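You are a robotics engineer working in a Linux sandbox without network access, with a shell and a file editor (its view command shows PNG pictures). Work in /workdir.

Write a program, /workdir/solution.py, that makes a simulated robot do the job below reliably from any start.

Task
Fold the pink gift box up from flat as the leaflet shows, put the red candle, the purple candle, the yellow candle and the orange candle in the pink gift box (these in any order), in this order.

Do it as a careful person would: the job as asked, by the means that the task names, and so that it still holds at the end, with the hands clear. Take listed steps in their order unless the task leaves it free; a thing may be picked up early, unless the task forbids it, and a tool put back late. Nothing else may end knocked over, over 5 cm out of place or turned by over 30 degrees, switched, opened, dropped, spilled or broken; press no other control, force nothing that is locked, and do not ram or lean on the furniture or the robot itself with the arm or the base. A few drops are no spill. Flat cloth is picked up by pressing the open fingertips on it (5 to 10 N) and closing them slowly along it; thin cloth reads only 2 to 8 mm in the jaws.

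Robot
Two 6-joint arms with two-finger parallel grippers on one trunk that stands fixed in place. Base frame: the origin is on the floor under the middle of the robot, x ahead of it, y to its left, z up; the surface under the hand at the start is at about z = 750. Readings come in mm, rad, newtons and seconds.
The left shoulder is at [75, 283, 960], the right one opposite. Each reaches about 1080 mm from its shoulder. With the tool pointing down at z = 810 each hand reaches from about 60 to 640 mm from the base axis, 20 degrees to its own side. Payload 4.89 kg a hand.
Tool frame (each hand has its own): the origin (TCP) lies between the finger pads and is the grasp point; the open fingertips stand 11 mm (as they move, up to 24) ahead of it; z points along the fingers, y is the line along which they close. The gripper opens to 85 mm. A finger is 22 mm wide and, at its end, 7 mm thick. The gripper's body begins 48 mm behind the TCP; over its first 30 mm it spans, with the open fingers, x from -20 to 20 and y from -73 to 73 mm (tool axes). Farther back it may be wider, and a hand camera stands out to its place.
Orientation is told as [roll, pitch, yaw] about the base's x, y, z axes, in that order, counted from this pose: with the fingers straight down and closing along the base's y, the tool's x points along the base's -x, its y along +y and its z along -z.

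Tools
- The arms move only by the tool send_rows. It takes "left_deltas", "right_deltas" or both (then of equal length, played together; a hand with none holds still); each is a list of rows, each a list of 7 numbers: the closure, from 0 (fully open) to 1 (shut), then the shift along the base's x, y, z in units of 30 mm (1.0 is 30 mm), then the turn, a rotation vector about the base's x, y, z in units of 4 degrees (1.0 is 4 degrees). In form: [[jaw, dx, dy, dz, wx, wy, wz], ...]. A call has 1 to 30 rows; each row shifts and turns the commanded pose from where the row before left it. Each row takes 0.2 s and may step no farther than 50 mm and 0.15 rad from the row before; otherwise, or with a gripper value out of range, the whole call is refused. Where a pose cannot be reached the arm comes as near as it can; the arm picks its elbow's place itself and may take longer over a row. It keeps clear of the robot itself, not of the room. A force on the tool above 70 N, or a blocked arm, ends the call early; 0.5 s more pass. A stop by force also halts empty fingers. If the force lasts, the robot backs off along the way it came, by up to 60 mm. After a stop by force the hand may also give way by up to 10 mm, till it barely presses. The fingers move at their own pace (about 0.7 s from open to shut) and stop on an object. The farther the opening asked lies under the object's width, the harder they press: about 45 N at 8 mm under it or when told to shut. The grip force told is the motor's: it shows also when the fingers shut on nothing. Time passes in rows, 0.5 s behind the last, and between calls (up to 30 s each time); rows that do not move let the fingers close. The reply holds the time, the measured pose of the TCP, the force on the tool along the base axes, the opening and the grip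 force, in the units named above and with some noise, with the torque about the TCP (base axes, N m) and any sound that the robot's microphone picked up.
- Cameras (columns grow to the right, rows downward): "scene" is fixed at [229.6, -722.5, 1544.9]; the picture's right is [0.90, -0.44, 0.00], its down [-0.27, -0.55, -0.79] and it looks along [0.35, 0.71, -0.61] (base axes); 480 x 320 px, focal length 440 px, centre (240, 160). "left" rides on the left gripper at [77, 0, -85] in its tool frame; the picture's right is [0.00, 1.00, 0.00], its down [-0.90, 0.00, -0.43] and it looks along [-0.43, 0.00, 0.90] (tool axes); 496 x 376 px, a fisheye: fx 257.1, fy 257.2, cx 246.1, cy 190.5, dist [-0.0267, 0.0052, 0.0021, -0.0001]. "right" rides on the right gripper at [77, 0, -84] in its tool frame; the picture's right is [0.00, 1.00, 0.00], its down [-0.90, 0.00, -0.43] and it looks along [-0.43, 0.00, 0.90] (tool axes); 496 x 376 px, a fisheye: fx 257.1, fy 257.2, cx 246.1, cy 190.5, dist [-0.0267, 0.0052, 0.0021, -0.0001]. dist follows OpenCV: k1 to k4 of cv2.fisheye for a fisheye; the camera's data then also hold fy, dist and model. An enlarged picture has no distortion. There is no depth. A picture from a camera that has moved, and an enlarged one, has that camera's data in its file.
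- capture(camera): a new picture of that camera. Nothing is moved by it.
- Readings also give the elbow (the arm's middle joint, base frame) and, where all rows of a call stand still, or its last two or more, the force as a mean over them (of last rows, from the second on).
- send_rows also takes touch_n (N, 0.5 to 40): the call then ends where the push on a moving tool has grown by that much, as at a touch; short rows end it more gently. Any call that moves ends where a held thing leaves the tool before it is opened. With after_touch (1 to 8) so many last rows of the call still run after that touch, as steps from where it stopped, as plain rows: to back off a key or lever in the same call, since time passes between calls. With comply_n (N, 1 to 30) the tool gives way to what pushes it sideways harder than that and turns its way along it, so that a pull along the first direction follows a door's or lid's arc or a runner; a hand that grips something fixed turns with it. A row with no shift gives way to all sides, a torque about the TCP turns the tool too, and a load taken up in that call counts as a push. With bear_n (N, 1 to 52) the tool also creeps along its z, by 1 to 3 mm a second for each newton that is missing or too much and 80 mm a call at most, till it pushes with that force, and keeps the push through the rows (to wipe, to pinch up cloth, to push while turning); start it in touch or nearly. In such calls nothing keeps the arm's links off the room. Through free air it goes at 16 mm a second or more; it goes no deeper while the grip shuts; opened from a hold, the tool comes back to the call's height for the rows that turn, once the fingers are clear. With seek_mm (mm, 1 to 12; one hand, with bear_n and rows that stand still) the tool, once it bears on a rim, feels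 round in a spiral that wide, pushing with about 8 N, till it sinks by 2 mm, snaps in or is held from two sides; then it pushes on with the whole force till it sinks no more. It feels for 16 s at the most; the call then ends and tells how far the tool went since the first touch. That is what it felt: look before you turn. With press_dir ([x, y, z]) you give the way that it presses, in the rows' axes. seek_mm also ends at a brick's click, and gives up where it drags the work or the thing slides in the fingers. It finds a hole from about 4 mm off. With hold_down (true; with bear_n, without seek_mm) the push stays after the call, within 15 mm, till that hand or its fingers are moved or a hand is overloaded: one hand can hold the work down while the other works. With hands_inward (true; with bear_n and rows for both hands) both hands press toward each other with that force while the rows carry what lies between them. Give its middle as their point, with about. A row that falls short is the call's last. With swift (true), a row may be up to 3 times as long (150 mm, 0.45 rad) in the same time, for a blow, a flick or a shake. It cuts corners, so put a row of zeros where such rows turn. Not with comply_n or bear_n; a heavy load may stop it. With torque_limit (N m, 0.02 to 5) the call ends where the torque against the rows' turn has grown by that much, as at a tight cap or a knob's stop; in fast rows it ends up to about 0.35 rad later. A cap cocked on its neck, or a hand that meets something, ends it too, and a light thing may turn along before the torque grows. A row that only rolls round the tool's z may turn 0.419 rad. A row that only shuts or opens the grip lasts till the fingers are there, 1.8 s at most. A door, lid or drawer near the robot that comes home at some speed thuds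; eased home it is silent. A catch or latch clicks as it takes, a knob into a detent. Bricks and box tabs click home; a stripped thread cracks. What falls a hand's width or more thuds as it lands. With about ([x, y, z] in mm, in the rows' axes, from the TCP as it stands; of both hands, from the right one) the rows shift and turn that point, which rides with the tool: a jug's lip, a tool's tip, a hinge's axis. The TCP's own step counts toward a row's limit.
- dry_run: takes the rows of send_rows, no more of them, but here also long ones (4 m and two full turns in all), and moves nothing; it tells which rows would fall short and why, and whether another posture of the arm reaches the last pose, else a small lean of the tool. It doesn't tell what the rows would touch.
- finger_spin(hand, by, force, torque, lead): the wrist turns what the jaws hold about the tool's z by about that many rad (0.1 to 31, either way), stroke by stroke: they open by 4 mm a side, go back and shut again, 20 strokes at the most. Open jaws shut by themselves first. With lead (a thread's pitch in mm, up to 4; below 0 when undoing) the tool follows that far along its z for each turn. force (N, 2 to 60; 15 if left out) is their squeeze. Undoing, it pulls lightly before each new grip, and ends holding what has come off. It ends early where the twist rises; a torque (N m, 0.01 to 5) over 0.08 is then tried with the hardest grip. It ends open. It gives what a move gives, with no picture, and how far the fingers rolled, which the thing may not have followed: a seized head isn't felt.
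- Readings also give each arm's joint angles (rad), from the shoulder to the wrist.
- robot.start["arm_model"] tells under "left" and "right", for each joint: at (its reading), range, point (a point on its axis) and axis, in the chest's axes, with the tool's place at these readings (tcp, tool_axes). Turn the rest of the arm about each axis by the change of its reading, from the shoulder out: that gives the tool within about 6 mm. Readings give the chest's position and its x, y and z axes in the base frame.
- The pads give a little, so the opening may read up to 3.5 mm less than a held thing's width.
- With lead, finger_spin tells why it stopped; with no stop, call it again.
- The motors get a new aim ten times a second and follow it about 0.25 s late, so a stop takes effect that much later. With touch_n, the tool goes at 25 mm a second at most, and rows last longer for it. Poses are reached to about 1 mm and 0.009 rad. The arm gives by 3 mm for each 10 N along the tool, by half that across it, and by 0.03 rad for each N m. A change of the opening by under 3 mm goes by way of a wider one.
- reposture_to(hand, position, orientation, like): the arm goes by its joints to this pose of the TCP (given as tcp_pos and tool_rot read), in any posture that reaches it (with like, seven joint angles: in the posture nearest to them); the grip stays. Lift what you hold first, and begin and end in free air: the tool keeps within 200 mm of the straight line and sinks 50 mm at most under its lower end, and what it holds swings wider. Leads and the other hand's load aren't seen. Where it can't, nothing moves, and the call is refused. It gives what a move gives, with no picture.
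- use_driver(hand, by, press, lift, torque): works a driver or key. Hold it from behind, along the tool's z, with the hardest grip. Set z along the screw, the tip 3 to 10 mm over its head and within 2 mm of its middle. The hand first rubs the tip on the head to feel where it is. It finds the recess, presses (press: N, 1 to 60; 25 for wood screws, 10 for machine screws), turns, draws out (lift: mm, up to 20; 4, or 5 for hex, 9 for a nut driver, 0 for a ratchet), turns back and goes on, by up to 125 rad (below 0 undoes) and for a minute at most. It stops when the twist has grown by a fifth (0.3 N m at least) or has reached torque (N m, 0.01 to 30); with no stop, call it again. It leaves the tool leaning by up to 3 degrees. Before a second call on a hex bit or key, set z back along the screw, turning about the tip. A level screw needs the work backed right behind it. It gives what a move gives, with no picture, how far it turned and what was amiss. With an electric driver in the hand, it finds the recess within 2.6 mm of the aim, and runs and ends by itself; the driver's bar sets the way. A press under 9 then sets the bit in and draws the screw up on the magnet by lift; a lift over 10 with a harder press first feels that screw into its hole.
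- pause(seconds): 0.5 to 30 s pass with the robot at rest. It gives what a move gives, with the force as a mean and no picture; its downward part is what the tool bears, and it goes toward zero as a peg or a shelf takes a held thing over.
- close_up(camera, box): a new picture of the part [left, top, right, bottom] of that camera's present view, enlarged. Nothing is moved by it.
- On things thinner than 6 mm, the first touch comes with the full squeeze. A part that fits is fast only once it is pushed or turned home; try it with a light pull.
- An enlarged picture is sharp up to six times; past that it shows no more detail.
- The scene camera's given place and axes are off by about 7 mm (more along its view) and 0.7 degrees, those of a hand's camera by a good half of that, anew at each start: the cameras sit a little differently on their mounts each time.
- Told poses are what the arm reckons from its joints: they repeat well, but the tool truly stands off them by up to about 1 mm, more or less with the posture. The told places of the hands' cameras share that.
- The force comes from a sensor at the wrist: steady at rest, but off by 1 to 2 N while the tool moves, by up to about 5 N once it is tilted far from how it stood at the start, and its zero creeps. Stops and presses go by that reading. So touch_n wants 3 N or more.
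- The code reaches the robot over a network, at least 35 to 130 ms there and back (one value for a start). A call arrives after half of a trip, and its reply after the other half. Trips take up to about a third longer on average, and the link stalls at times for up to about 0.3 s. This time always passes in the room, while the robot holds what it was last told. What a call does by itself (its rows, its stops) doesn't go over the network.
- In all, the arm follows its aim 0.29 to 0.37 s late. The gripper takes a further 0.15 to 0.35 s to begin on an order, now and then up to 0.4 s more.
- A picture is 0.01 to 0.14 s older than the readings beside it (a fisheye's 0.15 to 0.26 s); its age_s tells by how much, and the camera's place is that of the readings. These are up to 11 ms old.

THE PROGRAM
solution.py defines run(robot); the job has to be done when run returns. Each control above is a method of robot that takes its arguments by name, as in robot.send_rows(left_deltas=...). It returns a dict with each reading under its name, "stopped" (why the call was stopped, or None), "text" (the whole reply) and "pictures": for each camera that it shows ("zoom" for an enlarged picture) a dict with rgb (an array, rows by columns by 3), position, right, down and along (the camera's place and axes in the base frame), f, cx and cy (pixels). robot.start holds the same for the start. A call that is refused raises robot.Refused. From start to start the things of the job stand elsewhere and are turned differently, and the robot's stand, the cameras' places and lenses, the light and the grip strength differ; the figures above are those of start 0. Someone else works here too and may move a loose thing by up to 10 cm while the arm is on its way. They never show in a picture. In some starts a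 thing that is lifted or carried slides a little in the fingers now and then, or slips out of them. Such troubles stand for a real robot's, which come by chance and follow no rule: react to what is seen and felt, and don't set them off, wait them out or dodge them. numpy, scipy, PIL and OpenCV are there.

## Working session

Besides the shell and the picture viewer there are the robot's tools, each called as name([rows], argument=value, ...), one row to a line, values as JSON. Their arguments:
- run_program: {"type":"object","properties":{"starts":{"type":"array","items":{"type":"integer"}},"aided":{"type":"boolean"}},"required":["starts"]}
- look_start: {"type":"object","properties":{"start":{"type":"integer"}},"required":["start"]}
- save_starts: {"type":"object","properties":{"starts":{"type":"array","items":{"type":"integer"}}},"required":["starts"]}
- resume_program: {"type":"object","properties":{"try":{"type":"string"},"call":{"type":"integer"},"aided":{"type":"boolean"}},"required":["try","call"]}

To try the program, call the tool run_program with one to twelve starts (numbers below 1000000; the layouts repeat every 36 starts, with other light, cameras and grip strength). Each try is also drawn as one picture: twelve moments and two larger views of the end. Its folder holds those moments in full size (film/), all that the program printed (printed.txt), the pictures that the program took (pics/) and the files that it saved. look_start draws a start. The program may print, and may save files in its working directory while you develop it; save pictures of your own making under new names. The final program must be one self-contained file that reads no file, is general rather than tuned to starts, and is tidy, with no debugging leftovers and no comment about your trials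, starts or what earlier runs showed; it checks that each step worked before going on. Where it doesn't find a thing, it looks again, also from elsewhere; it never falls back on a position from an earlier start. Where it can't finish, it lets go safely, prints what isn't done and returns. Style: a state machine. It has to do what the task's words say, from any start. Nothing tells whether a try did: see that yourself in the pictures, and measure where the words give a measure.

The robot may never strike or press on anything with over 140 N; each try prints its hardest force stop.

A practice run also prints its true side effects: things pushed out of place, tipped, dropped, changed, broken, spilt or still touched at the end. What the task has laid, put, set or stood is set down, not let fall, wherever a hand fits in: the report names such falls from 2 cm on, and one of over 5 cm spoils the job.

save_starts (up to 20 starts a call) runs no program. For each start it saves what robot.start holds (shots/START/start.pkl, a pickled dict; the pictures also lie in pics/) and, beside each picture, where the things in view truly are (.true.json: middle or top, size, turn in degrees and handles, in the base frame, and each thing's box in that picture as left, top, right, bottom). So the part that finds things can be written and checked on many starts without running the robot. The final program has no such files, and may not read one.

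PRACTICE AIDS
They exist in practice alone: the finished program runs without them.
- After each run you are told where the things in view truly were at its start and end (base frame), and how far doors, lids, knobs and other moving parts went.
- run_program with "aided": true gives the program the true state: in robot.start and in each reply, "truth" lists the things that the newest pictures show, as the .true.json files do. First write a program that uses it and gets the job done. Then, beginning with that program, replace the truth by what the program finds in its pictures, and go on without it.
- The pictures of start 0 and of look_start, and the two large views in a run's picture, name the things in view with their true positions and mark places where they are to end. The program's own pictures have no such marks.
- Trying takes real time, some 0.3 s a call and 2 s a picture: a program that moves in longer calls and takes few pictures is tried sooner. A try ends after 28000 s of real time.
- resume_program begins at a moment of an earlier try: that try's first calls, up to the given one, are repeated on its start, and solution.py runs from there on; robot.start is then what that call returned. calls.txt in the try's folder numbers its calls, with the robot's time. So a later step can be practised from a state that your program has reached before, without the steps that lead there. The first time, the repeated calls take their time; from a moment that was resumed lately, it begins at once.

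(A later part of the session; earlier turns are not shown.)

```bash
cd /workdir; cat src/h_job.py
```

```text
# ------------------------------------------------------------------ the job

PIN_FORCE, BRACE = 38.0, 9.0
CREASE_TIME = 6.0
VIEW_HEIGHT = 230.0
MAX_SETBACKS, MAX_STATES = 14, 260

# How an edge is lifted: its distance from the floor's crease, the push on it, the radius of its
# arc, how far that widens on the way, the angle reached, and the rows for which it is held there.
# A flap needs the wider arc: under a hard push it would bend at the wrong one of its two creases.
Lift = namedtuple("Lift", "length force radius ease angle hold")
WALL_LIFT = Lift(WALL, 19.0, 46.8, 0.0, 44, 5)
FLAP_LIFT = Lift(FLAP, 8.0, 55.2, 2.4, 48, 8)


class Job:
    """A state machine: each state is a method that gives the next state, or None at the end."""

    def __init__(self, robot):
        self.robot = robot
        self.hands = Hands(robot)
        self.pictures = [Picture(p) for p in robot.start["pictures"].values()]
        edges = MatEdges(self.pictures)
        desk = edges.desk()
        self.room = Room(desk, edges.leaflet(desk))
        middle = desk.at(200, -DESK_WIDTH / 2)
        self.worker, self.holder = sorted((Arm(hand, robot.start) for hand in HANDS),
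                                          key=lambda arm: arm.distance(middle))
        self.planner = Planner(self.room, self.worker, self.holder)
        self.resting = {arm.name: self.planner.resting_pose(arm) for arm in (self.worker, self.holder)}
        self.mounts = {}
        self.box = Box(Frame(middle, desk.yaw + 90), frozenset(), frozenset(), frozenset())
        self.angles = {}
        self.steps = []
        self.pinning = self.pressing = self.in_hand = None
        self.packed = set()
        self.shifts = self.setbacks = 0

    def run(self):
        state = self.survey
        for _ in range(MAX_STATES):
            try:
                state = state()
            except (Setback, self.robot.Refused) as trouble:
                print("setback in %s: %s" % (state.__name__, trouble))
                self.setbacks += 1
                state = self.recover
            if state is None or self.setbacks > MAX_SETBACKS:
                break
        self.finish()

    # -------------------------------------------------------------- getting about and looking

    def other_shape(self, arm):
        other = self.holder if arm is self.worker else self.worker
        return other.shape([self.hands.aim[other.name]])

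    def travel(self, arm, goal, rest=0):
        """Lift a hand clear of the work and take it to a pose in free air."""
        start = self.hands.aim[arm.name].at_height(HOVER)
        poses = [start] + self.planner.route(arm, start, goal, self.other_shape(arm))
        self.hands.go(arm.name, poses, rest=rest)

    def withdraw(self, arm):
        if arm is self.holder:
            self.pinning = None
        if norm(self.hands.aim[arm.name].tcp - self.resting[arm.name].tcp) > 20:
            self.travel(arm, self.resting[arm.name])

    def picture(self, camera):
        mount = self.mounts.get(camera, np.zeros(6))
        picture = Picture(self.hands.picture(camera), mount).classify(self.room.desk)
        return picture.hide(self.other_shape(self.holder if camera == self.holder.name else self.worker))

    def snap(self, hand):
        """A new picture; the candles that it shows are noted."""
        picture = self.picture(hand)
        self.note_candles(picture)
        return picture

    def note_candles(self, picture):
        area = self.room.area()
        for colour in CANDLES:
            known = self.room.candles.get(colour)
            found = find_candle(picture, colour, area)
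            if found is None:
                if known is not None and not self.pinning and picture.shows_empty(known):
                    del self.room.candles[colour]
                continue
            foot, share = found
            slant = norm((foot - picture.position)[:2]) / (picture.position[2] - TABLE)
            if known is None or norm(foot - known) > 22 or (share > 0.6 and slant < 1.0):
                self.room.candles[colour] = foot

    def view(self, arm, point, cameras, height, aside=62):
        """Take a hand over a point, with the camera on the first of these sides that suits."""
        other = self.other_shape(arm)
        if self.pinning:
            other = self.holder.shape([self.pinning.at_height(h) for h in (0, 40, HOVER, 1.5 * HOVER)])
        self.travel(arm, self.planner.view(arm, point, cameras, height, aside, other), rest=2)

    def view_box(self, attempt=0):
        """Take the worker's camera over the box; a later attempt looks from another side."""
        frame = self.box.frame
        wish = self.hands.aim[self.worker.name].camera + 180 * (attempt > 0)
        cameras = sorted(frame.yaw + np.arange(0, 360, 45),
                         key=lambda c: abs(wrap(c - wish)) + 110 * abs(cos(c - frame.yaw))
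                         + 0.5 * abs(wrap(c - self.worker.home(frame.origin))))
        self.view(self.worker, frame.origin, cameras, VIEW_HEIGHT + 30 * attempt,
                  aside=30 if len(self.box.raised) == 2 else 62)

    def locate(self, pictures, box, calibrate=False):
        """The box as these pictures show it, and its walls' angles; None if they don't."""
        area = self.room.area()
        area[self.room.leaflet.into(area)[..., 0] > -5] = self.room.desk.at(-900)
        yaws = box.frame.yaw + (np.arange(-30, 31, 15) if box.raised else np.arange(-90, 90, 15))
        frame = search_box(pictures, box, area, yaws)
        if frame is None:
            return None
        frame, angles, mount, agreeing = fit_box(pictures, box.placed(frame), calibrate)
        if agreeing < 30 * len(pictures) ** 0.5:
            return None
        if calibrate:
            self.mounts[self.worker.name] = mount
        return box.placed(frame), angles

    def look_at_box(self, *guesses, go_there=True):
        """Find the box in one of these states, the likeliest first; looks from elsewhere if need be."""
        for attempt in range(4):
            if go_there or attempt:
                self.view_box(attempt)
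            pictures = [self.snap(self.worker.name)]
            found = list(filter(None, (self.locate(pictures, guess) for guess in guesses)))
            if found:
                scores = [card_score(pictures, box) - 70 * i for i, (box, _) in enumerate(found)]
                self.box, self.angles = found[np.argmax(scores)]
                if norm(self.box.frame.origin - guesses[0].frame.origin) < 40 or attempt:
                    return
        raise Setback("the box is not to be seen")

    def confirm_box(self, hand):
        """A glance from close by, before a hand goes down into the box."""
        pictures, frame = [self.picture(hand)], self.box.frame
        beside_it = [self.box.placed(Frame(frame.origin + r * heading(a), frame.yaw))
                     for r in (20, 45, 80) for a in range(0, 360, 30)]
        if max(card_score(pictures, box) for box in beside_it) > card_score(pictures, self.box) + 1500:
            raise Setback("the box has been moved")

    # -------------------------------------------------------------- states: finding and planning

    def survey(self):
        """Find the leaflet, the blank and the candles, and learn how the worker's camera sits."""
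        self.withdraw(self.holder)
        desk, pictures = self.room.desk, []
        middle = desk.at(190, -DESK_WIDTH / 2)
        sides = sorted((desk.yaw + 90, desk.yaw - 90),
                       key=lambda c: abs(wrap(c - self.hands.aim[self.worker.name].camera)))
        for camera, height in ((sides[0], 270), (desk.yaw + 180, 170), (sides[1], 270)):
            self.view(self.worker, middle + 50 * heading(camera) * (height > 200), [camera], height)
            pictures.append(self.picture(self.worker.name))
        self.room.leaflet = MatEdges(self.pictures + pictures).leaflet(desk)
        found = self.locate(pictures, self.box, calibrate=True)
        if found is None:
            raise Setback("the blank is not to be seen")
        self.box, self.angles = found
        for picture in pictures:
            self.note_candles(picture)
        return self.decide

    def look(self):
        self.withdraw(self.holder)
        self.look_at_box(self.box)
        return self.decide

    def search(self):
        """Look round the desk for candles whose place is not known."""
        desk = self.room.desk
        scene = self.picture("scene")
        hints = [find_candle(scene, c, self.room.area()) for c in CANDLES if c not in self.room.candles]
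        spots = ((150, -160), (150, -600), (330, -160), (330, -600), (200, -370))
        for point in [hint[0] for hint in hints if hint] + [desk.at(*spot) for spot in spots]:
            if len(self.room.candles) < len(CANDLES):
                arm, other = sorted((self.worker, self.holder), key=lambda a: a.distance(point))
                self.withdraw(other)
                self.view(arm, point, arm.home(point) + np.array([0, 90, -90]), 260)
                self.snap(arm.name)
        lost = [colour for colour in CANDLES if colour not in self.room.candles]
        if lost:
            raise Setback("cannot find the %s candle" % lost[0])
        return self.decide

    def in_the_way(self, box, plan):
        return [colour for colour, foot in self.room.candles.items()
                if self.planner.room_for_candles(box, plan, foot[None])[0] < 6]

    def decide(self):
        """Plan the folds that are left and choose what comes first."""
        if len(self.room.candles) < len(CANDLES) and self.setbacks < MAX_SETBACKS // 2:
            return self.search
        if len(self.box.closed) == 2:
            return self.pack
        plan = self.planner.next_fold(self.box, restless=self.shifts < 3)
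        if plan is None:
            raise Setback("no place from which to fold")
        self.steps = [(self.box, plan)]
        if self.in_the_way(self.box, plan):
            return self.clear
        if len(plan.way) > 1:
            self.shifts += 1
            return self.drag if self.box.raised else self.slide
        return self.pin

    def clear(self):
        """Stand a candle that is in the way of the next fold aside."""
        box, plan = self.steps[0]
        steps = self.steps + self.planner.all_folds(plan.after)
        colour = self.in_the_way(box, plan)[0]
        self.carry(colour, lambda: self.planner.parking(colour, box, steps))
        return self.look

    # -------------------------------------------------------------- states: moving the box

    def slide(self):
        """Press on the flat blank and draw it along; it follows by a little over a half."""
        hand, way = self.worker.name, self.steps[0][1].way
        shift = np.append(way[-1, :2] - way[0, :2], 0)
        stroke = shift * min(1 / 0.6, 190 / norm(shift))
        point = self.box.frame.origin - 0.2 * stroke
        pose = pin_pose(point, self.worker.home(point), 0)
        self.press(self.worker, pose, 15)
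        self.hands.shift(hand, stroke, step=10)
        self.hands.shift(hand, 30 * Z)
        self.box = self.box.placed(Frame(way[-1], way[-1, 2]))
        return self.look

    def drag(self):
        """Take the box by a raised wall and slide it round on the table."""
        hand, plan = self.worker.name, self.steps[0][1]
        side, camera = plan.grip
        grip = wall_grip(self.box, side, camera, 40)
        self.travel(self.worker, grip.at_height(HOVER), rest=2)
        self.confirm_box(hand)
        self.hands.go(hand, [grip], step=12, touch_n=8)
        self.hands.go(hand, [wall_grip(self.box, side, camera, 0)], rest=3)
        if self.hands.grip(hand, 0) < 0.8:
            raise Setback("the wall is not between the fingers")
        boxes = [self.box.placed(Frame(place, place[2])) for place in plan.way]
        stop = self.hands.move(hand, [wall_grip(box, side, camera) for box in boxes], step=20)
        held = self.hands.aim[hand]
        self.box = min(boxes, key=lambda box: abs(wrap(box.frame.yaw + camera - held.camera))
                       + norm(wall_grip(box, side, camera).tcp - held.tcp))
        self.hands.release(hand, 30)
        self.hands.shift(hand, 50 * Z, step=20)
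        if stop:
            raise Setback("the box did not get to its place: " + stop)
        return self.look

    # -------------------------------------------------------------- states: folding

    def press(self, arm, pose, force):
        """Set shut fingers on the card and press it on the table."""
        hand = arm.name
        self.travel(arm, pose.at_height(HOVER))
        self.hands.go(hand, [pose.shifted(5 * Z)], step=5, rest=3, touch_n=10)
        self.hands.settle(hand)
        self.hands.go(hand, [pose.shifted(-force / STIFFNESS * Z)], step=3, rest=3)
        if not self.hands.load(hand, force * Z, 3):
            raise Setback("the %s hand finds no support under the card" % hand)

    def brace(self, sideways=0 * X):
        """Keep the holder's press up, and lean it against the worker's push."""
        self.pressing = sideways + PIN_FORCE * Z
        self.hands.load(self.holder.name, self.pressing, 2.5)

    def pin(self):
        """Pin the box with the holder and make sure that it still lies as planned."""
        planned, plan = self.steps[0]
        self.pinning = plan.stance.pin
        self.view_box()
        self.press(self.holder, self.pinning, PIN_FORCE)
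        self.look_at_box(planned, go_there=False)
        if self.box.frame.apart(planned.frame) > 9 or self.in_the_way(planned, plan):
            raise Setback("things no longer lie as planned")
        self.shifts = 0
        kind, end = plan.stance.part
        if kind == "wall":
            return self.fold_wall
        return self.fold_flap if {(end, 1), (end, -1)} <= self.box.tucked else self.fold_ears

    def stroke(self, poses, **how):
        """A folding stroke.  Card that springs off the fingers stops the robot; then it goes on."""
        hand = self.worker.name
        for attempt in range(4):
            stop = self.hands.move(hand, poses, **how)
            if stop is None:
                return
            if attempt and "left the tool" not in stop:
                break
            self.hands.load(self.holder.name, self.pressing, 3)
            tcp, width = self.hands.position(hand), self.hands.width(hand)
            nearest = np.argmin([norm(p.tcp - tcp) + 0.3 * abs(p.opening - width) for p in poses])
            poses = poses[min(nearest + 1, len(poses) - 1):]
        raise Setback("a stroke was stopped: " + stop)

    def lift_edge(self, hinge, camera, lift):
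        """Push on a flat panel's edge and take it up by friction, so that it stays ajar."""
        hand, inward, before = self.worker.name, -hinge.u, lift.length + 7
        self.travel(self.worker, beside(hinge, before, HOVER, camera))
        self.hands.go(hand, [beside(hinge, before, 6, camera)], step=15, rest=3)
        self.hands.settle(hand)
        self.hands.go(hand, [beside(hinge, before, -1.2, camera)], step=2, rest=3)
        for _ in range(3):
            if self.hands.force(hand)[2] < 2:
                self.hands.shift(hand, -1.1 * Z, rest=3)
        # The fingertips pass just over the table, since they catch if they rub on it.
        self.hands.shift(hand, Z * (0.3 + self.hands.force(hand)[2] / STIFFNESS), rest=1)
        self.hands.shift(hand, 8.5 * inward, step=2, rest=3)
        self.hands.load(hand, -lift.force * inward, 1 + lift.force / 12)
        centre = self.hands.aim[hand].shifted(lift.radius * inward)

        def arc(angle, wider):
            return centre.shifted((lift.radius + wider) * (sin(angle) * Z - cos(angle) * inward))

        self.stroke([arc(a, lift.ease * min(a / 24, 1)) for a in range(4, lift.angle + 1, 4)],
                    rest=lift.hold)
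        self.stroke([arc(36, 28)], step=10)

    def fold_wall(self):
        """Raise a long wall and bend it in far enough to stay upright."""
        stance, hand = self.steps[0][1].stance, self.worker.name
        side, (camera, lift_u, bend_u) = stance.part[1], stance.choices
        lifting, hinge = self.box.wall_hinge(side, lift_u), self.box.wall_hinge(side, bend_u)
        self.brace(-BRACE * hinge.u)
        self.lift_edge(lifting, camera, WALL_LIFT)
        upright = wall_upright(hinge, camera)
        self.stroke([beside(hinge, 60, 40, camera), upright[0]], step=15, rest=1)
        self.hands.settle(hand)
        self.stroke(upright)
        self.stroke(wall_over(hinge, camera, range(96, 157, 6)), step=6, rest=2)
        self.hands.wait(CREASE_TIME)
        self.stroke(wall_over(hinge, camera, range(156, 70, -15), off=3.4), step=12)
        before, after = self.box, self.box.with_more(raised=side)
        self.look_at_box(after, before)
        if side not in self.box.raised or self.angles[side] < 72:
            self.box = self.box._replace(raised=before.raised)
            raise Setback("the long wall does not stand")
        return self.look

    def right_wall(self, end, side, camera):
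        """Push a long wall back upright, till its ear bears on the floor of the box."""
        over, outside, against = wall_nudge(self.box, end, side, camera)
        self.travel(self.worker, over)
        self.stroke([outside], step=12, rest=3)
        self.hands.settle(self.worker.name)
        self.stroke([against], step=8, rest=3)
        self.hands.load(self.worker.name, 5 * side * self.box.frame.v, 1.6, steps=4)
        self.stroke([outside], step=20)

    def fold_ears(self):
        """Turn both ears of an end in."""
        stance = self.steps[0][1].stance
        end, before = stance.part[1], self.box
        self.brace()
        for side, camera in zip(SIGNS, stance.choices):
            sweep = ear_sweep(before, end, side, camera, range(-40, 151, 10))
            self.travel(self.worker, sweep[0].at_height(HOVER))
            self.stroke(sweep[:1], step=15)
            self.stroke(sweep[1:], rest=1)
            self.hands.wait(CREASE_TIME)
            self.stroke(ear_sweep(before, end, side, camera, (135, 120, 105, 90)))
            if not before.closed:
                self.right_wall(end, side, camera)
        sets = [{(end, side) for side in sides} for sides in (SIGNS, (1,), (-1,), ())]
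        others = {ear for ear in before.tucked if ear[0] != end}
        self.look_at_box(*(before._replace(tucked=frozenset(ears | others)) for ears in sets))
        if not sets[0] <= self.box.tucked:
            raise Setback("an ear is not turned in")
        return self.fold_flap

    def raise_flap(self, hinge, camera, twist):
        """Stand a flap up and hold it there, then turn the hand across it."""
        self.lift_edge(hinge, camera, FLAP_LIFT)
        upright = flap_upright(hinge, camera)
        self.stroke(upright[:1], step=15, rest=1)
        self.hands.settle(self.worker.name)
        self.stroke(upright[1:], rest=10)
        self.stroke(flap_regrip(hinge, camera, twist), step=10)

    def roll_flap(self, hinge, camera):
        """Bring the inner wall down.  A fingertip that sticks on it curls up, and is lifted free."""
        over = flap_over(hinge, camera)
        self.stroke(over[:1], rest=3)
        self.hands.settle(self.worker.name)
        self.stroke(over[1:], step=4, rest=1)
        for _ in range(3):
            if self.hands.force(self.worker.name)[2] > 13:
                self.stroke([astride(hinge, -41, 38, 46, camera)], step=6, rest=2)
                self.stroke(over[-4:], step=4, rest=1)

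    def lock(self, hinge, camera):
        """Pinch an end wall shut and press on its rim, which drives the tabs into their slots."""
        pinch = [astride(hinge, 2 - width, 5.5, width, camera) for width in (26, 22, 18, 14, 10)]
        self.stroke(pinch + [pinch[-1].opened(0)], rest=3)
        self.stroke([astride(hinge, -13.4, 6, 20, camera)], rest=2)
        self.stroke([astride(hinge, -13.4, 72, 20, camera)], step=20)
        self.stroke([astride(hinge, -6, 66, 0, camera)], rest=3)
        self.stroke([astride(hinge, -6, 48, 0, camera)], step=2, rest=4)
        self.hands.load(self.worker.name, 21 * Z, 3, steps=2)
        self.stroke([astride(hinge, -6, HOVER, 0, camera)], step=15)

    def fold_flap(self):
        """Raise the end wall, roll its inner half over the ears and lock its tabs."""
        stance = self.steps[0][1].stance
        end, (camera, twist) = stance.part[1], stance.choices[2]
        hinge, clicks = self.box.end_hinge(end), self.hands.clicks
        self.brace()
        self.raise_flap(hinge, camera, twist)
        camera += twist
        self.roll_flap(hinge, camera)
        self.lock(hinge, camera)
        for _ in range(3):
            if self.hands.clicks == clicks:
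                self.stroke([astride(hinge, -44, HOVER, 60, camera)], rest=2)
                self.stroke([astride(hinge, -44, 30, 60, camera), flap_over(hinge, camera)[-1]], step=6)
                self.lock(hinge, camera)
        before = self.box
        self.look_at_box(before.with_more(closed=end), before)
        if end not in self.box.closed:
            raise Setback("the end wall did not come up")
        if self.hands.clicks == clicks:
            print("the tabs of an end wall do not click into their slots")
            self.box = before
            return None
        return self.look

    # -------------------------------------------------------------- states: the candles

    def take_candle(self, colour, targets):
        """Grip a candle; gives the plan for carrying it."""
        for _ in range(4):
            planned = self.room.candles[colour]
            goals, merits = targets()
            transfer = self.planner.transfer(colour, self.box, goals, merits, self.resting)
            if transfer is None:
                raise Setback("no way to carry the %s candle" % colour)
            arm, hand = transfer.arm, transfer.arm.name
            self.withdraw(self.holder if arm is self.worker else self.worker)
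            self.travel(arm, transfer.grip.shifted(HOVER * Z), rest=2)
            self.hands.settle(hand)
            for height, slack in ((38, 14), (0, 14)):
                found = find_candle(self.snap(hand), colour, self.room.area())
                if found is None:
                    self.room.candles.pop(colour, None)
                    raise Setback("the %s candle is gone" % colour)
                self.room.candles[colour] = found[0]
                if norm(found[0] - planned) > slack:
                    break
                grip = transfer.grip.shifted(found[0] - planned)
                self.hands.go(hand, [grip.at_height(self.hands.aim[hand].tip[2] - TABLE)])
                self.hands.go(hand, [grip.shifted(height * Z)], step=10, rest=2,
                              **({} if height else {"touch_n": 8}))
            else:
                if not 34 < self.hands.grip(hand, 2 * CANDLE_R) < 56:
                    raise Setback("the %s candle is not in the fingers" % colour)
                self.in_hand = (arm, colour, self.hands.aim[hand])
                return transfer
        raise Setback("the %s candle does not stay put" % colour)

    def set_down(self, arm, pose):
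        """Lower a held candle till it stands, and let it go."""
        hand = arm.name
        stop = (self.hands.move(hand, [pose.shifted(7 * Z)], step=5, touch_n=5)
                or self.hands.move(hand, [pose.shifted(-6 * Z)], step=1.5, touch_n=4))
        if self.hands.width(hand) < 30:
            raise Setback("the candle slipped out")
        if stop is None or self.hands.position(hand)[2] - pose.tcp[2] > 20:
            raise Setback("the candle does not stand where it should")
        self.hands.release(hand, self.hands.width(hand) + 10)
        self.in_hand = None
        self.hands.shift(hand, HOVER * Z, step=20)

    def carry(self, colour, targets):
        """Take a candle to the best of the places that `targets` gives."""
        self.packed.discard(colour)
        transfer = self.take_candle(colour, targets)
        arm, goal = transfer.arm, transfer.goal.opened(2 * CANDLE_R)
        start = self.hands.aim[arm.name]
        poses = [start.shifted(70 * Z)]
        poses += self.planner.route(arm, poses[0], goal.shifted(70 * Z), self.other_shape(arm))
        self.hands.go(arm.name, self.planner.kept_low(arm, poses, self.box, colour, self.other_shape(arm)),
                      step=25, rest=2)
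        foot = Frame(goal.tcp + 9.5 * along_fingers(goal.camera, goal.lean), 0).origin
        if self.inside(foot):
            self.confirm_box(arm.name)
        self.set_down(arm, goal)
        self.room.candles[colour] = foot

    def inside(self, foot):
        u, v, _ = abs(self.box.frame.into(foot))
        return u < HALF_U - 25 and v < HALF_V - 15

    def pack(self):
        """Put the next candle in the box; one that is too far for that is first brought nearer."""
        self.packed = {c for c, foot in self.room.candles.items() if c in self.packed and self.inside(foot)}
        left = [colour for colour in self.room.candles if colour not in self.packed]
        if not left:
            return None
        colour = min(left, key=lambda c: norm(self.room.candles[c] - self.box.frame.origin))
        if self.planner.transfer(colour, self.box, *self.planner.seats(colour, self.box), self.resting):
            self.carry(colour, lambda: self.planner.seats(colour, self.box))
            self.packed.add(colour)
        elif self.worker.distance(self.room.candles[colour]) > 880:
            self.carry(colour, lambda: self.planner.parking(colour, self.box, []))
        else:
            raise Setback("no room for the %s candle" % colour)
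        return self.look

    # -------------------------------------------------------------- states: trouble and the end

    def let_go(self):
        """Put back a candle that is still held, open the fingers and lift both hands."""
        if self.in_hand:
            (arm, colour, taken), self.in_hand = self.in_hand, None
            if self.hands.width(arm.name) > 30:
                self.travel(arm, taken.shifted(70 * Z))
                self.set_down(arm, taken)
            else:
                self.room.candles.pop(colour, None)
        for hand in HANDS:
            if self.hands.gripping[hand]:
                self.hands.release(hand, min(self.hands.width(hand) + 20, 85))
        for arm in (self.worker, self.holder):
            self.hands.move(arm.name, [self.hands.aim[arm.name].at_height(HOVER + 40)], step=12)

    def recover(self):
        self.let_go()
        return self.look if self.mounts else self.survey

    def finish(self):
        """Take the hands away and tell what isn't done."""
        try:
            self.let_go()
            for arm in (self.holder, self.worker):
                self.withdraw(arm)
        except (Setback, self.robot.Refused) as trouble:
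            print("the hands could not be taken back:", trouble)
        undone = ["the box is not folded"] * (len(self.box.closed) < 2)
        undone += ["the %s candle is not in the box" % c for c in CANDLES if c not in self.packed]
        print("not done: " + "; ".join(undone) if undone else "done")


def run(robot):
    Job(robot).run()
```

```bash
cd /workdir; cat src/a_base.py src/c_box.py src/d_vision.py
```

```text
"""Fold the pink gift box from flat and put the four candles into it.

One hand, the holder, pins the box to the table while the other, the worker,
folds it.  Lengths are in mm, angles in degrees, forces in N.  The box's frame
has u along the long walls, v across them and z up from the table.
"""
from collections import namedtuple
from itertools import product

import cv2
import numpy as np
from scipy.optimize import least_squares
from scipy.spatial.transform import Rotation

TABLE = 750.0
X, Y, Z = np.eye(3)
HANDS = ("left", "right")
SIGNS = (1, -1)

# The blank, measured between the middles of its creases.
CARD = 2.8
HALF_U, HALF_V = 98.3, 66.5
WALL, EAR_U = 53.4, 95.0
FLAP = 111.2
EAR_OUTLINE = ((0, 1.5), (58, 1.5), (62, 5), (62, 35.5), (37, 49), (0, 51.5))

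CANDLES = ("red", "purple", "yellow", "orange")
CANDLE_R, CANDLE_H = 24.0, 39.0
DESK_WIDTH = 740.0
LEAFLET_WIDTH, LEAFLET_LENGTH, LEAFLET_LEAN = 420.0, 297.0, 30.0


class Setback(Exception):
    """A step went wrong in a way that a fresh look and a new try may mend."""


# ------------------------------------------------------------------ geometry

def cos(deg):
    return np.cos(np.radians(deg))


def sin(deg):
    return np.sin(np.radians(deg))


def norm(a):
    return np.linalg.norm(a, axis=-1)


def heading(deg):
    """The level unit vector at this angle from x."""
    return np.array([cos(deg), sin(deg), 0.0])


def bearing(a):
    return float(np.degrees(np.arctan2(a[1], a[0])))


def wrap(deg, period=360.0):
    return (deg + period / 2) % period - period / 2


def rotation(vector):
    """The matrix of a rotation vector in degrees."""
    return Rotation.from_rotvec(np.radians(vector)).as_matrix()


def turn_between(start, end):
    """The rotation vector (degrees, base axes) from one orientation to another."""
    return np.degrees(Rotation.from_matrix(end @ start.T).as_rotvec())


def grid(a, b):
    """Points on the table's level for all pairs of two coordinates."""
    u, v = np.meshgrid(a, b, indexing="ij")
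    return np.stack([u, v, np.zeros(u.shape)], -1)


def cuboid_gap(points, low, high):
    """The distance of points from an upright cuboid; below zero inside it."""
    beyond = np.maximum(np.subtract(low, points), np.subtract(points, high))
    return norm(np.maximum(beyond, 0)) + np.minimum(beyond.max(-1), 0)


class Frame:
    """A level frame whose origin lies on the table."""

    def __init__(self, point, yaw):
        self.origin = np.array([point[0], point[1], TABLE])
        self.yaw = float(yaw)
        c, s = cos(yaw), sin(yaw)
        self.axes = np.array([[c, -s, 0.0], [s, c, 0.0], [0.0, 0.0, 1.0]])
        self.u, self.v = self.axes[:, 0], self.axes[:, 1]

    def at(self, u, v=0.0, z=0.0):
        return self.origin + u * self.u + v * self.v + z * Z

    def out(self, local):
        return self.origin + np.asarray(local) @ self.axes.T

    def into(self, points):
        return (np.asarray(points) - self.origin) @ self.axes

    def moved(self, du=0.0, dv=0.0, dyaw=0.0):
        return Frame(self.at(du, dv), self.yaw + dyaw)

    def apart(self, other):
        """How far the rim of a box in this frame is from that in the other."""
        return norm(self.origin - other.origin) + 2 * abs(wrap(self.yaw - other.yaw))


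# ------------------------------------------------------------------ the box

class Box(namedtuple("Box", "frame raised tucked closed")):
    """The box: its raised walls (by side), tucked ears (by end and side), closed ends."""

    def placed(self, frame):
        return self._replace(frame=frame)

    def with_more(self, **parts):
        return self._replace(**{key: getattr(self, key) | {part} for key, part in parts.items()})

    def facing(self, end):
        """The box's frame, turned so that u points to this end."""
        return self.frame.moved(dyaw=90 - 90 * end)

    def wall_hinge(self, side, u=0.0):
        """The frame on a long wall's crease whose u points outward."""
        return self.frame.moved(u, side * HALF_V, 90 * side)

    def end_hinge(self, end):
        return self.frame.moved(end * HALF_U, 0, 90 - 90 * end)

    def footprint(self):
        """Cuboids (low, high) in the box's frame that cover all the card."""
        u = {e: HALF_U + (3 if e in self.closed else FLAP + 2) for e in SIGNS}
        cuboids = [((-u[-1], -HALF_V, -9), (u[1], HALF_V, 9))]
        for side in SIGNS:
            ear = {e: EAR_U + (0 if (e, side) in self.tucked else 62) for e in SIGNS}
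            v = side * (HALF_V + (WALL if side not in self.raised else (ear[1] + ear[-1]) / 9 - 18))
            cuboids.append(((-ear[-1], min(v, 0), -9), (ear[1], max(v, 0), 9)))
        return cuboids

    def corners(self):
        return np.array([(u, v, 0) for low, high in self.footprint()
                         for u, v in product((low[0], high[0]), (low[1], high[1]))])

    def standing(self, folding=None):
        """Cuboids round the upright card, and round the sweep of a wall being folded."""
        spans = [(side, HALF_V - 2, HALF_V + 5, 55) for side in self.raised]
        if folding:
            spans += [(folding, v, HALF_V + WALL, z) for v, z in ((20, 30), (30, 44), (45, 55))]
        cuboids = []
        for side, v0, v1, z in spans:
            ear = {e: EAR_U + (0 if (e, side) in self.tucked else 62) for e in SIGNS}
            low, high = sorted((side * v0, side * v1))
            cuboids.append(((-ear[-1], low, -9), (ear[1], high, z)))
        for end in self.closed:
            low, high = sorted((end * (HALF_U - 9), end * (HALF_U + 2)))
            cuboids.append(((low, -HALF_V, -9), (high, HALF_V, 56)))
        return cuboids

    def gap(self, cuboids, points):
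        local = self.frame.into(points)
        return np.min([cuboid_gap(local, *c) for c in cuboids] + [999 + 0 * local[..., 0]], 0)

    def panels(self, angles=(87.0, 87.0)):
        """Each piece of card as (corners in the box's frame, whether its place is sure)."""
        pieces = [([(u * HALF_U, v * HALF_V, CARD) for u, v in ((1, 1), (1, -1), (-1, -1), (-1, 1))],
                   False)]
        for side, angle in zip(SIGNS, angles):
            up = side in self.raised
            angle, face = (angle, -CARD / 2) if up else (0.0, CARD / 2)
            along = np.array([0, side * cos(angle), sin(angle)])
            inward = np.array([0, -side * sin(angle), cos(angle)])
            foot = np.array([0, side * HALF_V, CARD / 2]) + face * inward
            pieces.append(([foot + u * EAR_U * X + r * WALL * along
                            for u, r in ((1, 0), (1, 1), (-1, 1), (-1, 0))], True))
            for end in set(SIGNS) - self.closed:
                bend = 84 if (end, side) in self.tucked else -13 if up else 0
                ear = end * cos(bend) * X + sin(bend) * inward
                pieces.append(([foot + end * EAR_U * X + a * ear + r * along
                                for a, r in EAR_OUTLINE], not up))
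        for end in SIGNS:
            if end in self.closed:
                profile = [(CARD / 2, HALF_V, 0), (CARD / 2, HALF_V, 55.5), (-8, HALF_V - 3, 55.5),
                           (-8, HALF_V - 3, 0)]
            else:
                profile = [(0, HALF_V, CARD), (WALL, HALF_V, CARD), (WALL, HALF_V - 3, CARD),
                           (FLAP, HALF_V - 5.5, CARD)]
            for (x0, v0, z0), (x1, v1, z1) in zip(profile, profile[1:]):
                u0, u1 = end * (HALF_U + x0), end * (HALF_U + x1)
                pieces.append(([(u0, v0, z0), (u1, v1, z1), (u1, -v1, z1), (u0, -v0, z0)], True))
        return [(np.array(corners, float), sure) for corners, sure in pieces]


# ------------------------------------------------------------------ vision

# Colours as (log red/green, log blue/green), counted from the mat's grey.
COLOURS = {"mat": (0.0, 0.0), "paint": (0.1, -0.16), "pink": (0.29, 0.04), "print": (0.6, 0.1),
           "red": (1.1, 0.07), "purple": (0.42, 0.6), "yellow": (0.29, -1.2),
           "orange": (0.6, -0.65), "wood": (0.12, -0.42), "cold": (-0.4, 0.1)}


class Picture:
    """A picture with its camera; `mount` corrects the camera's told place and axes."""

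    def __init__(self, data, mount=np.zeros(6)):
        self.data, self.mount = data, mount
        self.rgb = cv2.GaussianBlur(data["rgb"].astype(np.float32), (0, 0), 0.7)
        self.size = self.rgb.shape[:2]
        self.position = np.asarray(data["position"], float)
        self.axes = np.column_stack([data["right"], data["down"], data["along"]])
        self.labels = self.pinkness = None

    def project(self, points, mount=None):
        mount = self.mount if mount is None else mount
        local = ((points - self.position) @ self.axes - mount[:3]) @ rotation(mount[3:])
        across, depth, lens = local[..., :2], local[..., 2], self.data
        if lens.get("model") == "fisheye":
            radius = norm(across) + 1e-9
            angle = np.arctan2(radius, depth)
            scale = angle * np.polyval([*lens["dist"][::-1], 1], angle ** 2) / radius
        else:
            scale = 1 / np.maximum(depth, 1.0)
        focal = (lens["f"], lens.get("fy", lens["f"]))
        return across * scale[..., None] * focal + (lens["cx"], lens["cy"]) - 0.5

    def shows(self, pixels):
        return ((pixels > 2) & (pixels < np.subtract(self.size[::-1], 3))).all(-1)

    @staticmethod
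    def sample(image, pixels, how=cv2.INTER_LINEAR):
        return cv2.remap(image, pixels.astype(np.float32), None, how)

    def from_above(self, image, points):
        """An image's values at a grid of points, and which of them are in view."""
        pixels = self.project(points)
        return self.sample(image, pixels), self.shows(pixels)

    def tints(self):
        """Log red/green, log blue/green and where the pixel is a fairly bright grey."""
        logs = np.log(self.rgb + 4)
        red, blue = logs[..., 0] - logs[..., 1], logs[..., 2] - logs[..., 1]
        grey = (logs[..., 1] > 4.2) & (abs(red - 0.04) < 0.17) & (blue < 0.15) & (blue > -0.35)
        return red, blue, grey

    def classify(self, desk):
        """Name each pixel's colour, taking the mat as the measure of grey."""
        mat = desk.out(grid(np.arange(20, 420, 6), np.arange(30 - DESK_WIDTH, -30, 6)))
        green, seen = self.from_above(self.rgb[..., 1], mat)
        if seen.sum() > 200:
            self.rgb *= 110 / np.clip(np.percentile(green[seen], 75), 30, 110)
        red, blue, grey = self.tints()
        values, seen = self.from_above(np.dstack([red, blue, grey, self.rgb[..., 1]]), mat)
        values = values[seen & (values[..., 2] > 0.99)]
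        if len(values) > 100:
            lean = values[:, 1] - values[:, 0]
            values = values[lean > np.percentile(lean, 35)]
        red0, blue0, _, level = np.median(values, 0) if len(values) > 50 else (0, 0, 0, 140)
        tint = np.dstack([red - red0, blue - blue0])
        self.labels = norm(tint[:, :, None] - np.array(list(COLOURS.values()))).argmin(2)
        brightest = self.rgb.max(2)
        dull = (self.labels <= list(COLOURS).index("print")) & (brightest < 0.42 * level)
        self.labels[dull | (brightest < 0.16 * level)] = -1
        glare = (self.rgb[..., 0] > 243) & (self.labels < list(COLOURS).index("pink"))
        self.labels[glare] = -1
        r, g, b = (self.rgb / np.exp([red0, 0, blue0])).transpose(2, 0, 1)
        self.pinkness = ((r - g) + 0.6 * (b - g)).astype(np.float32)
        return self

    def hide(self, shape):
        """An arm is as grey as the mat, so the grey that it may cover is left unnamed."""
        centres, radii = shape.centres[0], shape.radii + 4
        sight = centres - self.position
        across = np.cross(sight, self.axes[:, 0])
        across, aside = (a * (radii / norm(a))[:, None] for a in (across, np.cross(sight, across)))
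        discs = np.stack([centres + cos(a) * across + sin(a) * aside for a in range(0, 360, 20)], 1)
        ahead = sight @ self.axes[:, 2] > radii
        if ahead.any():
            self.labels[(self.silhouette(discs[ahead]) > 0) & self.mask("mat", "paint", "wood")] = -1
        return self

    def mask(self, *names):
        return np.isin(self.labels, [list(COLOURS).index(name) for name in names])

    def shows_empty(self, foot):
        """Whether the place where a candle would stand is in plain view, and bare."""
        pixels = self.project(foot + grid((-8, 0, 8), (-8, 0, 8)) + CANDLE_H / 2 * Z)
        bare = self.sample(self.mask("mat").astype(np.uint8), pixels, cv2.INTER_NEAREST)
        return bool((self.shows(pixels) & (bare > 0)).all()) and self.data.get("model") == "fisheye"

    def silhouette(self, outlines):
        canvas = np.zeros(self.size, np.uint8)
        for outline in self.project(outlines).clip(-2000, 2000):
            cv2.fillPoly(canvas, [np.round(outline * 8).astype(np.int32)], 1, shift=3)
        return canvas


def climb(score, start, steps, rounds):
    """Pattern search for a higher score, halving the steps in each round."""
    best, top = np.array(start, float), score(start)
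    moves = np.vstack([np.diag(steps), -np.diag(steps)]).astype(float)
    for _ in range(rounds):
        for _ in range(30):
            before = top
            for move in moves:
                value = score(best + move)
                if value > top:
                    best, top = best + move, value
            if top == before:
                break
        moves /= 2
    return top, best


class MatEdges:
    """Where the bluish mat borders on warmer things, as gradients on the table's plane."""

    STEP = 5
    XS, YS = np.arange(0, 1600, STEP), np.arange(-1300, 1000, STEP)

    def __init__(self, pictures):
        points = grid(self.XS, self.YS) + TABLE * Z
        total, count = 0.0, 0
        for picture in pictures:
            red, blue, grey = picture.tints()
            values, seen = picture.from_above(np.dstack([blue - red, grey]), points)
            usable = (seen & (values[..., 1] > 0.9)).astype(np.float32)
            weight = cv2.GaussianBlur(usable, (0, 0), 2)
            blueness = cv2.GaussianBlur(values[..., 0] * usable, (0, 0), 2) / (weight + 1e-6)
            known = cv2.erode((weight > 0.25).astype(np.uint8), np.ones((3, 3)))
            total = total + np.stack(np.gradient(blueness), -1).clip(-0.05, 0.05) * known[..., None]
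            count = count + known
        self.slope = (total / np.sqrt(np.maximum(count, 1.0))[..., None]).astype(np.float32)

    def sums(self, frame, us, vs):
        """Running sums: of the slope in u along v, and of the slope in v along u."""
        cells = (frame.out(grid(us, vs))[..., 1::-1] - (self.YS[0], self.XS[0])) / self.STEP
        slope = Picture.sample(self.slope, cells)
        return np.cumsum(slope @ frame.u[:2], 1), np.cumsum(slope @ frame.v[:2], 0)

    def desk(self):
        """The desk's frame: from its front left corner, u into the desk, the wall at v = 0."""
        us, vs = np.arange(100, 1500, self.STEP), np.arange(-900, 1100, self.STEP)
        width, depth = int(DESK_WIDTH / self.STEP), 500 // self.STEP
        found = []
        for yaw in np.arange(-80.0, 80.0):
            frame = Frame((0, 0), yaw)
            front, sides = self.sums(frame, us, vs)
            sides = sides[depth:] - sides[:-depth]
            score = (front[:-depth, width:] - front[:-depth, :-width]
                     - sides[:, width:] + sides[:, :-width])
            i, j = np.unravel_index(score.argmax(), score.shape)
            found.append((score[i, j], frame.moved(us[i], vs[j + width])))
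        return max(found, key=lambda f: f[0])[1]

    def leaflet(self, desk):
        """The frame in the middle of the leaflet's foot, with u pointing behind it."""
        us, vs = np.arange(-80, 260, self.STEP), np.arange(-360, 360, self.STEP)
        width = int(LEAFLET_WIDTH / self.STEP)
        found = []
        for yaw in np.arange(-20.0, 21.0):
            frame = desk.moved(350, -DESK_WIDTH / 2, yaw)
            foot, _ = self.sums(frame, us, vs)
            score = foot[:, :-width] - foot[:, width:]
            i, j = np.unravel_index(score.argmax(), score.shape)
            found.append((score[i, j], frame.moved(us[i], vs[j] + LEAFLET_WIDTH / 2)))
        return max(found, key=lambda f: f[0])[1]


def overlap(pictures, weights, outlines):
    return sum(cv2.sumElems(cv2.bitwise_and(w, w, mask=p.silhouette(outlines)))[0]
               for p, w in zip(pictures, weights))


def card_weights(pictures):
    """For each pixel: 1 for card, -1 for what lies behind the card, 0 for what may hide it."""
    return [p.mask("pink").astype(np.float32) - p.mask("mat", "paint", "wood") for p in pictures]


def edge_points(corners, shares):
    """Points at these shares of every edge of a polygon, in order round it."""
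    ahead = np.roll(corners, -1, 0) - corners
    return (corners[:, None] + shares[:, None] * ahead[:, None]).reshape(-1, 3)


def box_outlines(box, angles=(87.0, 87.0)):
    """The panels' outlines in the box's frame, each with the same number of points."""
    return np.array([edge_points(corners, np.arange(0, 1, len(corners) / 23.9))
                     for corners, _ in box.panels(angles)])


def card_score(pictures, box):
    return overlap(pictures, card_weights(pictures), box.frame.out(box_outlines(box)))


def search_box(pictures, box, area, yaws):
    """The frame in which the box's silhouette covers the pink best."""
    weights, outlines = card_weights(pictures), box_outlines(box)
    pink = sum(np.multiply(*p.from_above(w, area)) for p, w in zip(pictures, weights)) > 0.5
    pink = cv2.morphologyEx(pink.astype(np.uint8), cv2.MORPH_OPEN, np.ones((5, 5))) > 0
    if pink.sum() < 200:
        return None

    def score(q):
        return overlap(pictures, weights, Frame(q, q[2]).out(outlines))

    middle = area[pink].mean(0)[:2]
    starts = sorted(((*middle, yaw) for yaw in yaws), key=score)[-2:]
    starts.append((*box.frame.origin[:2], box.frame.yaw))
    _, q = max((climb(score, s, (16, 16, 8), 4) for s in starts), key=lambda f: f[0])
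    return Frame(q, q[2])


def fit_box(pictures, box, calibrate=False):
    """Fit the box's outline to the pink's edges.

    Gives the frame, the long walls' angles, the camera's mount and how many
    edge points agree.  The mount is fitted too if `calibrate` is set.
    """
    shares = (np.arange(10) + 0.5) / 10
    panels = box.panels()
    lengths = np.concatenate([np.repeat(norm(np.roll(c, -1, 0) - c) * sure, 10) for c, sure in panels])
    chosen = lengths > 30
    weight = np.sqrt(lengths[chosen] / 100)
    prior = np.array([*box.frame.origin[:2], box.frame.yaw, 90, 90, *pictures[0].mount])
    spread = np.array([50, 50, 20] + [1 if box.closed else 5] * 2
                      + ([2.5] * 3 + [0.3] * 3 if calibrate else [1e-3] * 6))

    def points(q, slide=0.0):
        local = np.vstack([edge_points(c, shares + slide) for c, _ in box.panels(q[3:5])])
        return Frame(q, q[2]).out(local[chosen])

    def measure(picture, q, reach):
        picture.mount = q[5:]
        pixels = picture.project(points(q))
        normal = (picture.project(points(q, 0.01)) - pixels) @ np.array([[0, 1], [-1, 0]])
        normal /= norm(normal)[:, None] + 1e-9
        cover = picture.silhouette(Frame(q, q[2]).out(box_outlines(box, q[3:5])))
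        ends = picture.sample(cover, pixels[:, None] + np.array([[-4], [4]]) * normal[:, None],
                              cv2.INTER_NEAREST).astype(int)
        normal *= (ends[:, 0] - ends[:, 1])[:, None]
        offsets = np.arange(-reach - 2, reach + 2.1, 0.5)
        lines = pixels[:, None] + offsets[:, None] * normal[:, None]
        profile = picture.sample(picture.pinkness, lines)
        kinds = picture.sample(card_weights([picture])[0], lines, cv2.INTER_NEAREST)
        drop = (profile[:, :-8] - profile[:, 8:]) * (kinds[:, :-8] > 0) * (kinds[:, 8:] < 0)
        use = (drop.max(1) > 8) & picture.shows(lines).all(1) & (ends[:, 0] != ends[:, 1])
        window = np.take_along_axis(profile, drop.argmax(1)[:, None] + np.arange(9), 1)
        filled = (window - window[:, 8:]) / np.maximum(window[:, :1] - window[:, 8:], 1)
        edge = offsets[drop.argmax(1)] + 0.5 * filled.clip(0, 1).sum(1) - 0.25
        return picture, use, normal[use], (pixels + edge[:, None] * normal)[use]

    def misses(q, edges):
        model = points(q)
        return np.concatenate([((p.project(model[use], q[5:]) - found) * normal).sum(1) * weight[use]
                               for p, use, normal, found in edges])

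    steps = np.zeros(len(prior))
    for reach in (9, 5, 3):
        edges = [measure(p, prior + steps * spread, reach) for p in pictures]

        def residuals(s):
            miss = misses(prior + s * spread, edges)
            return np.concatenate([miss / np.sqrt(0.5 + abs(miss)), 0.7 * s])

        steps = least_squares(residuals, steps, max_nfev=15).x
    q = prior + steps * spread
    agreeing = int((abs(misses(q, edges)) < 1.2).sum())
    return Frame(q, q[2]), dict(zip(SIGNS, q[3:5])), q[5:], agreeing


def find_candle(picture, colour, area):
    """A candle's place on the table and the share of it that shows; None if it doesn't."""
    own = picture.mask(colour)
    if colour == "red":
        own |= picture.mask("print") & (cv2.dilate(own.astype(np.uint8), np.ones((3, 3))) > 0)
    above, seen = picture.from_above(own.astype(np.float32), area + CANDLE_H / 2 * Z)
    blob = cv2.GaussianBlur(above * seen, (0, 0), 3)
    if blob.max() < 0.45:
        return None
    weights = [cv2.GaussianBlur(own - 0.7 * picture.mask("mat", "paint", "pink"), (0, 0), 2)]
    rings = np.array([CANDLE_R * heading(a) + z * Z for a in range(0, 360, 20)
                      for z in (1, CANDLE_H - 6)])

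    def outline(q):
        points = rings + (*q, TABLE)
        hull = cv2.convexHull(picture.project(points).astype(np.float32), returnPoints=False)
        return points[hull[:, 0]][None]

    start = area[np.unravel_index(blob.argmax(), blob.shape)][:2]
    _, q = climb(lambda q: overlap([picture], weights, outline(q)), start, (4, 4), 4)
    whole = cv2.contourArea(picture.project(outline(q)[0]).astype(np.float32))
    share = (own & (picture.silhouette(outline(q)) > 0)).sum() / max(whole, 1.0)
    return (np.array([*q, TABLE]), share) if share > 0.35 else None
```

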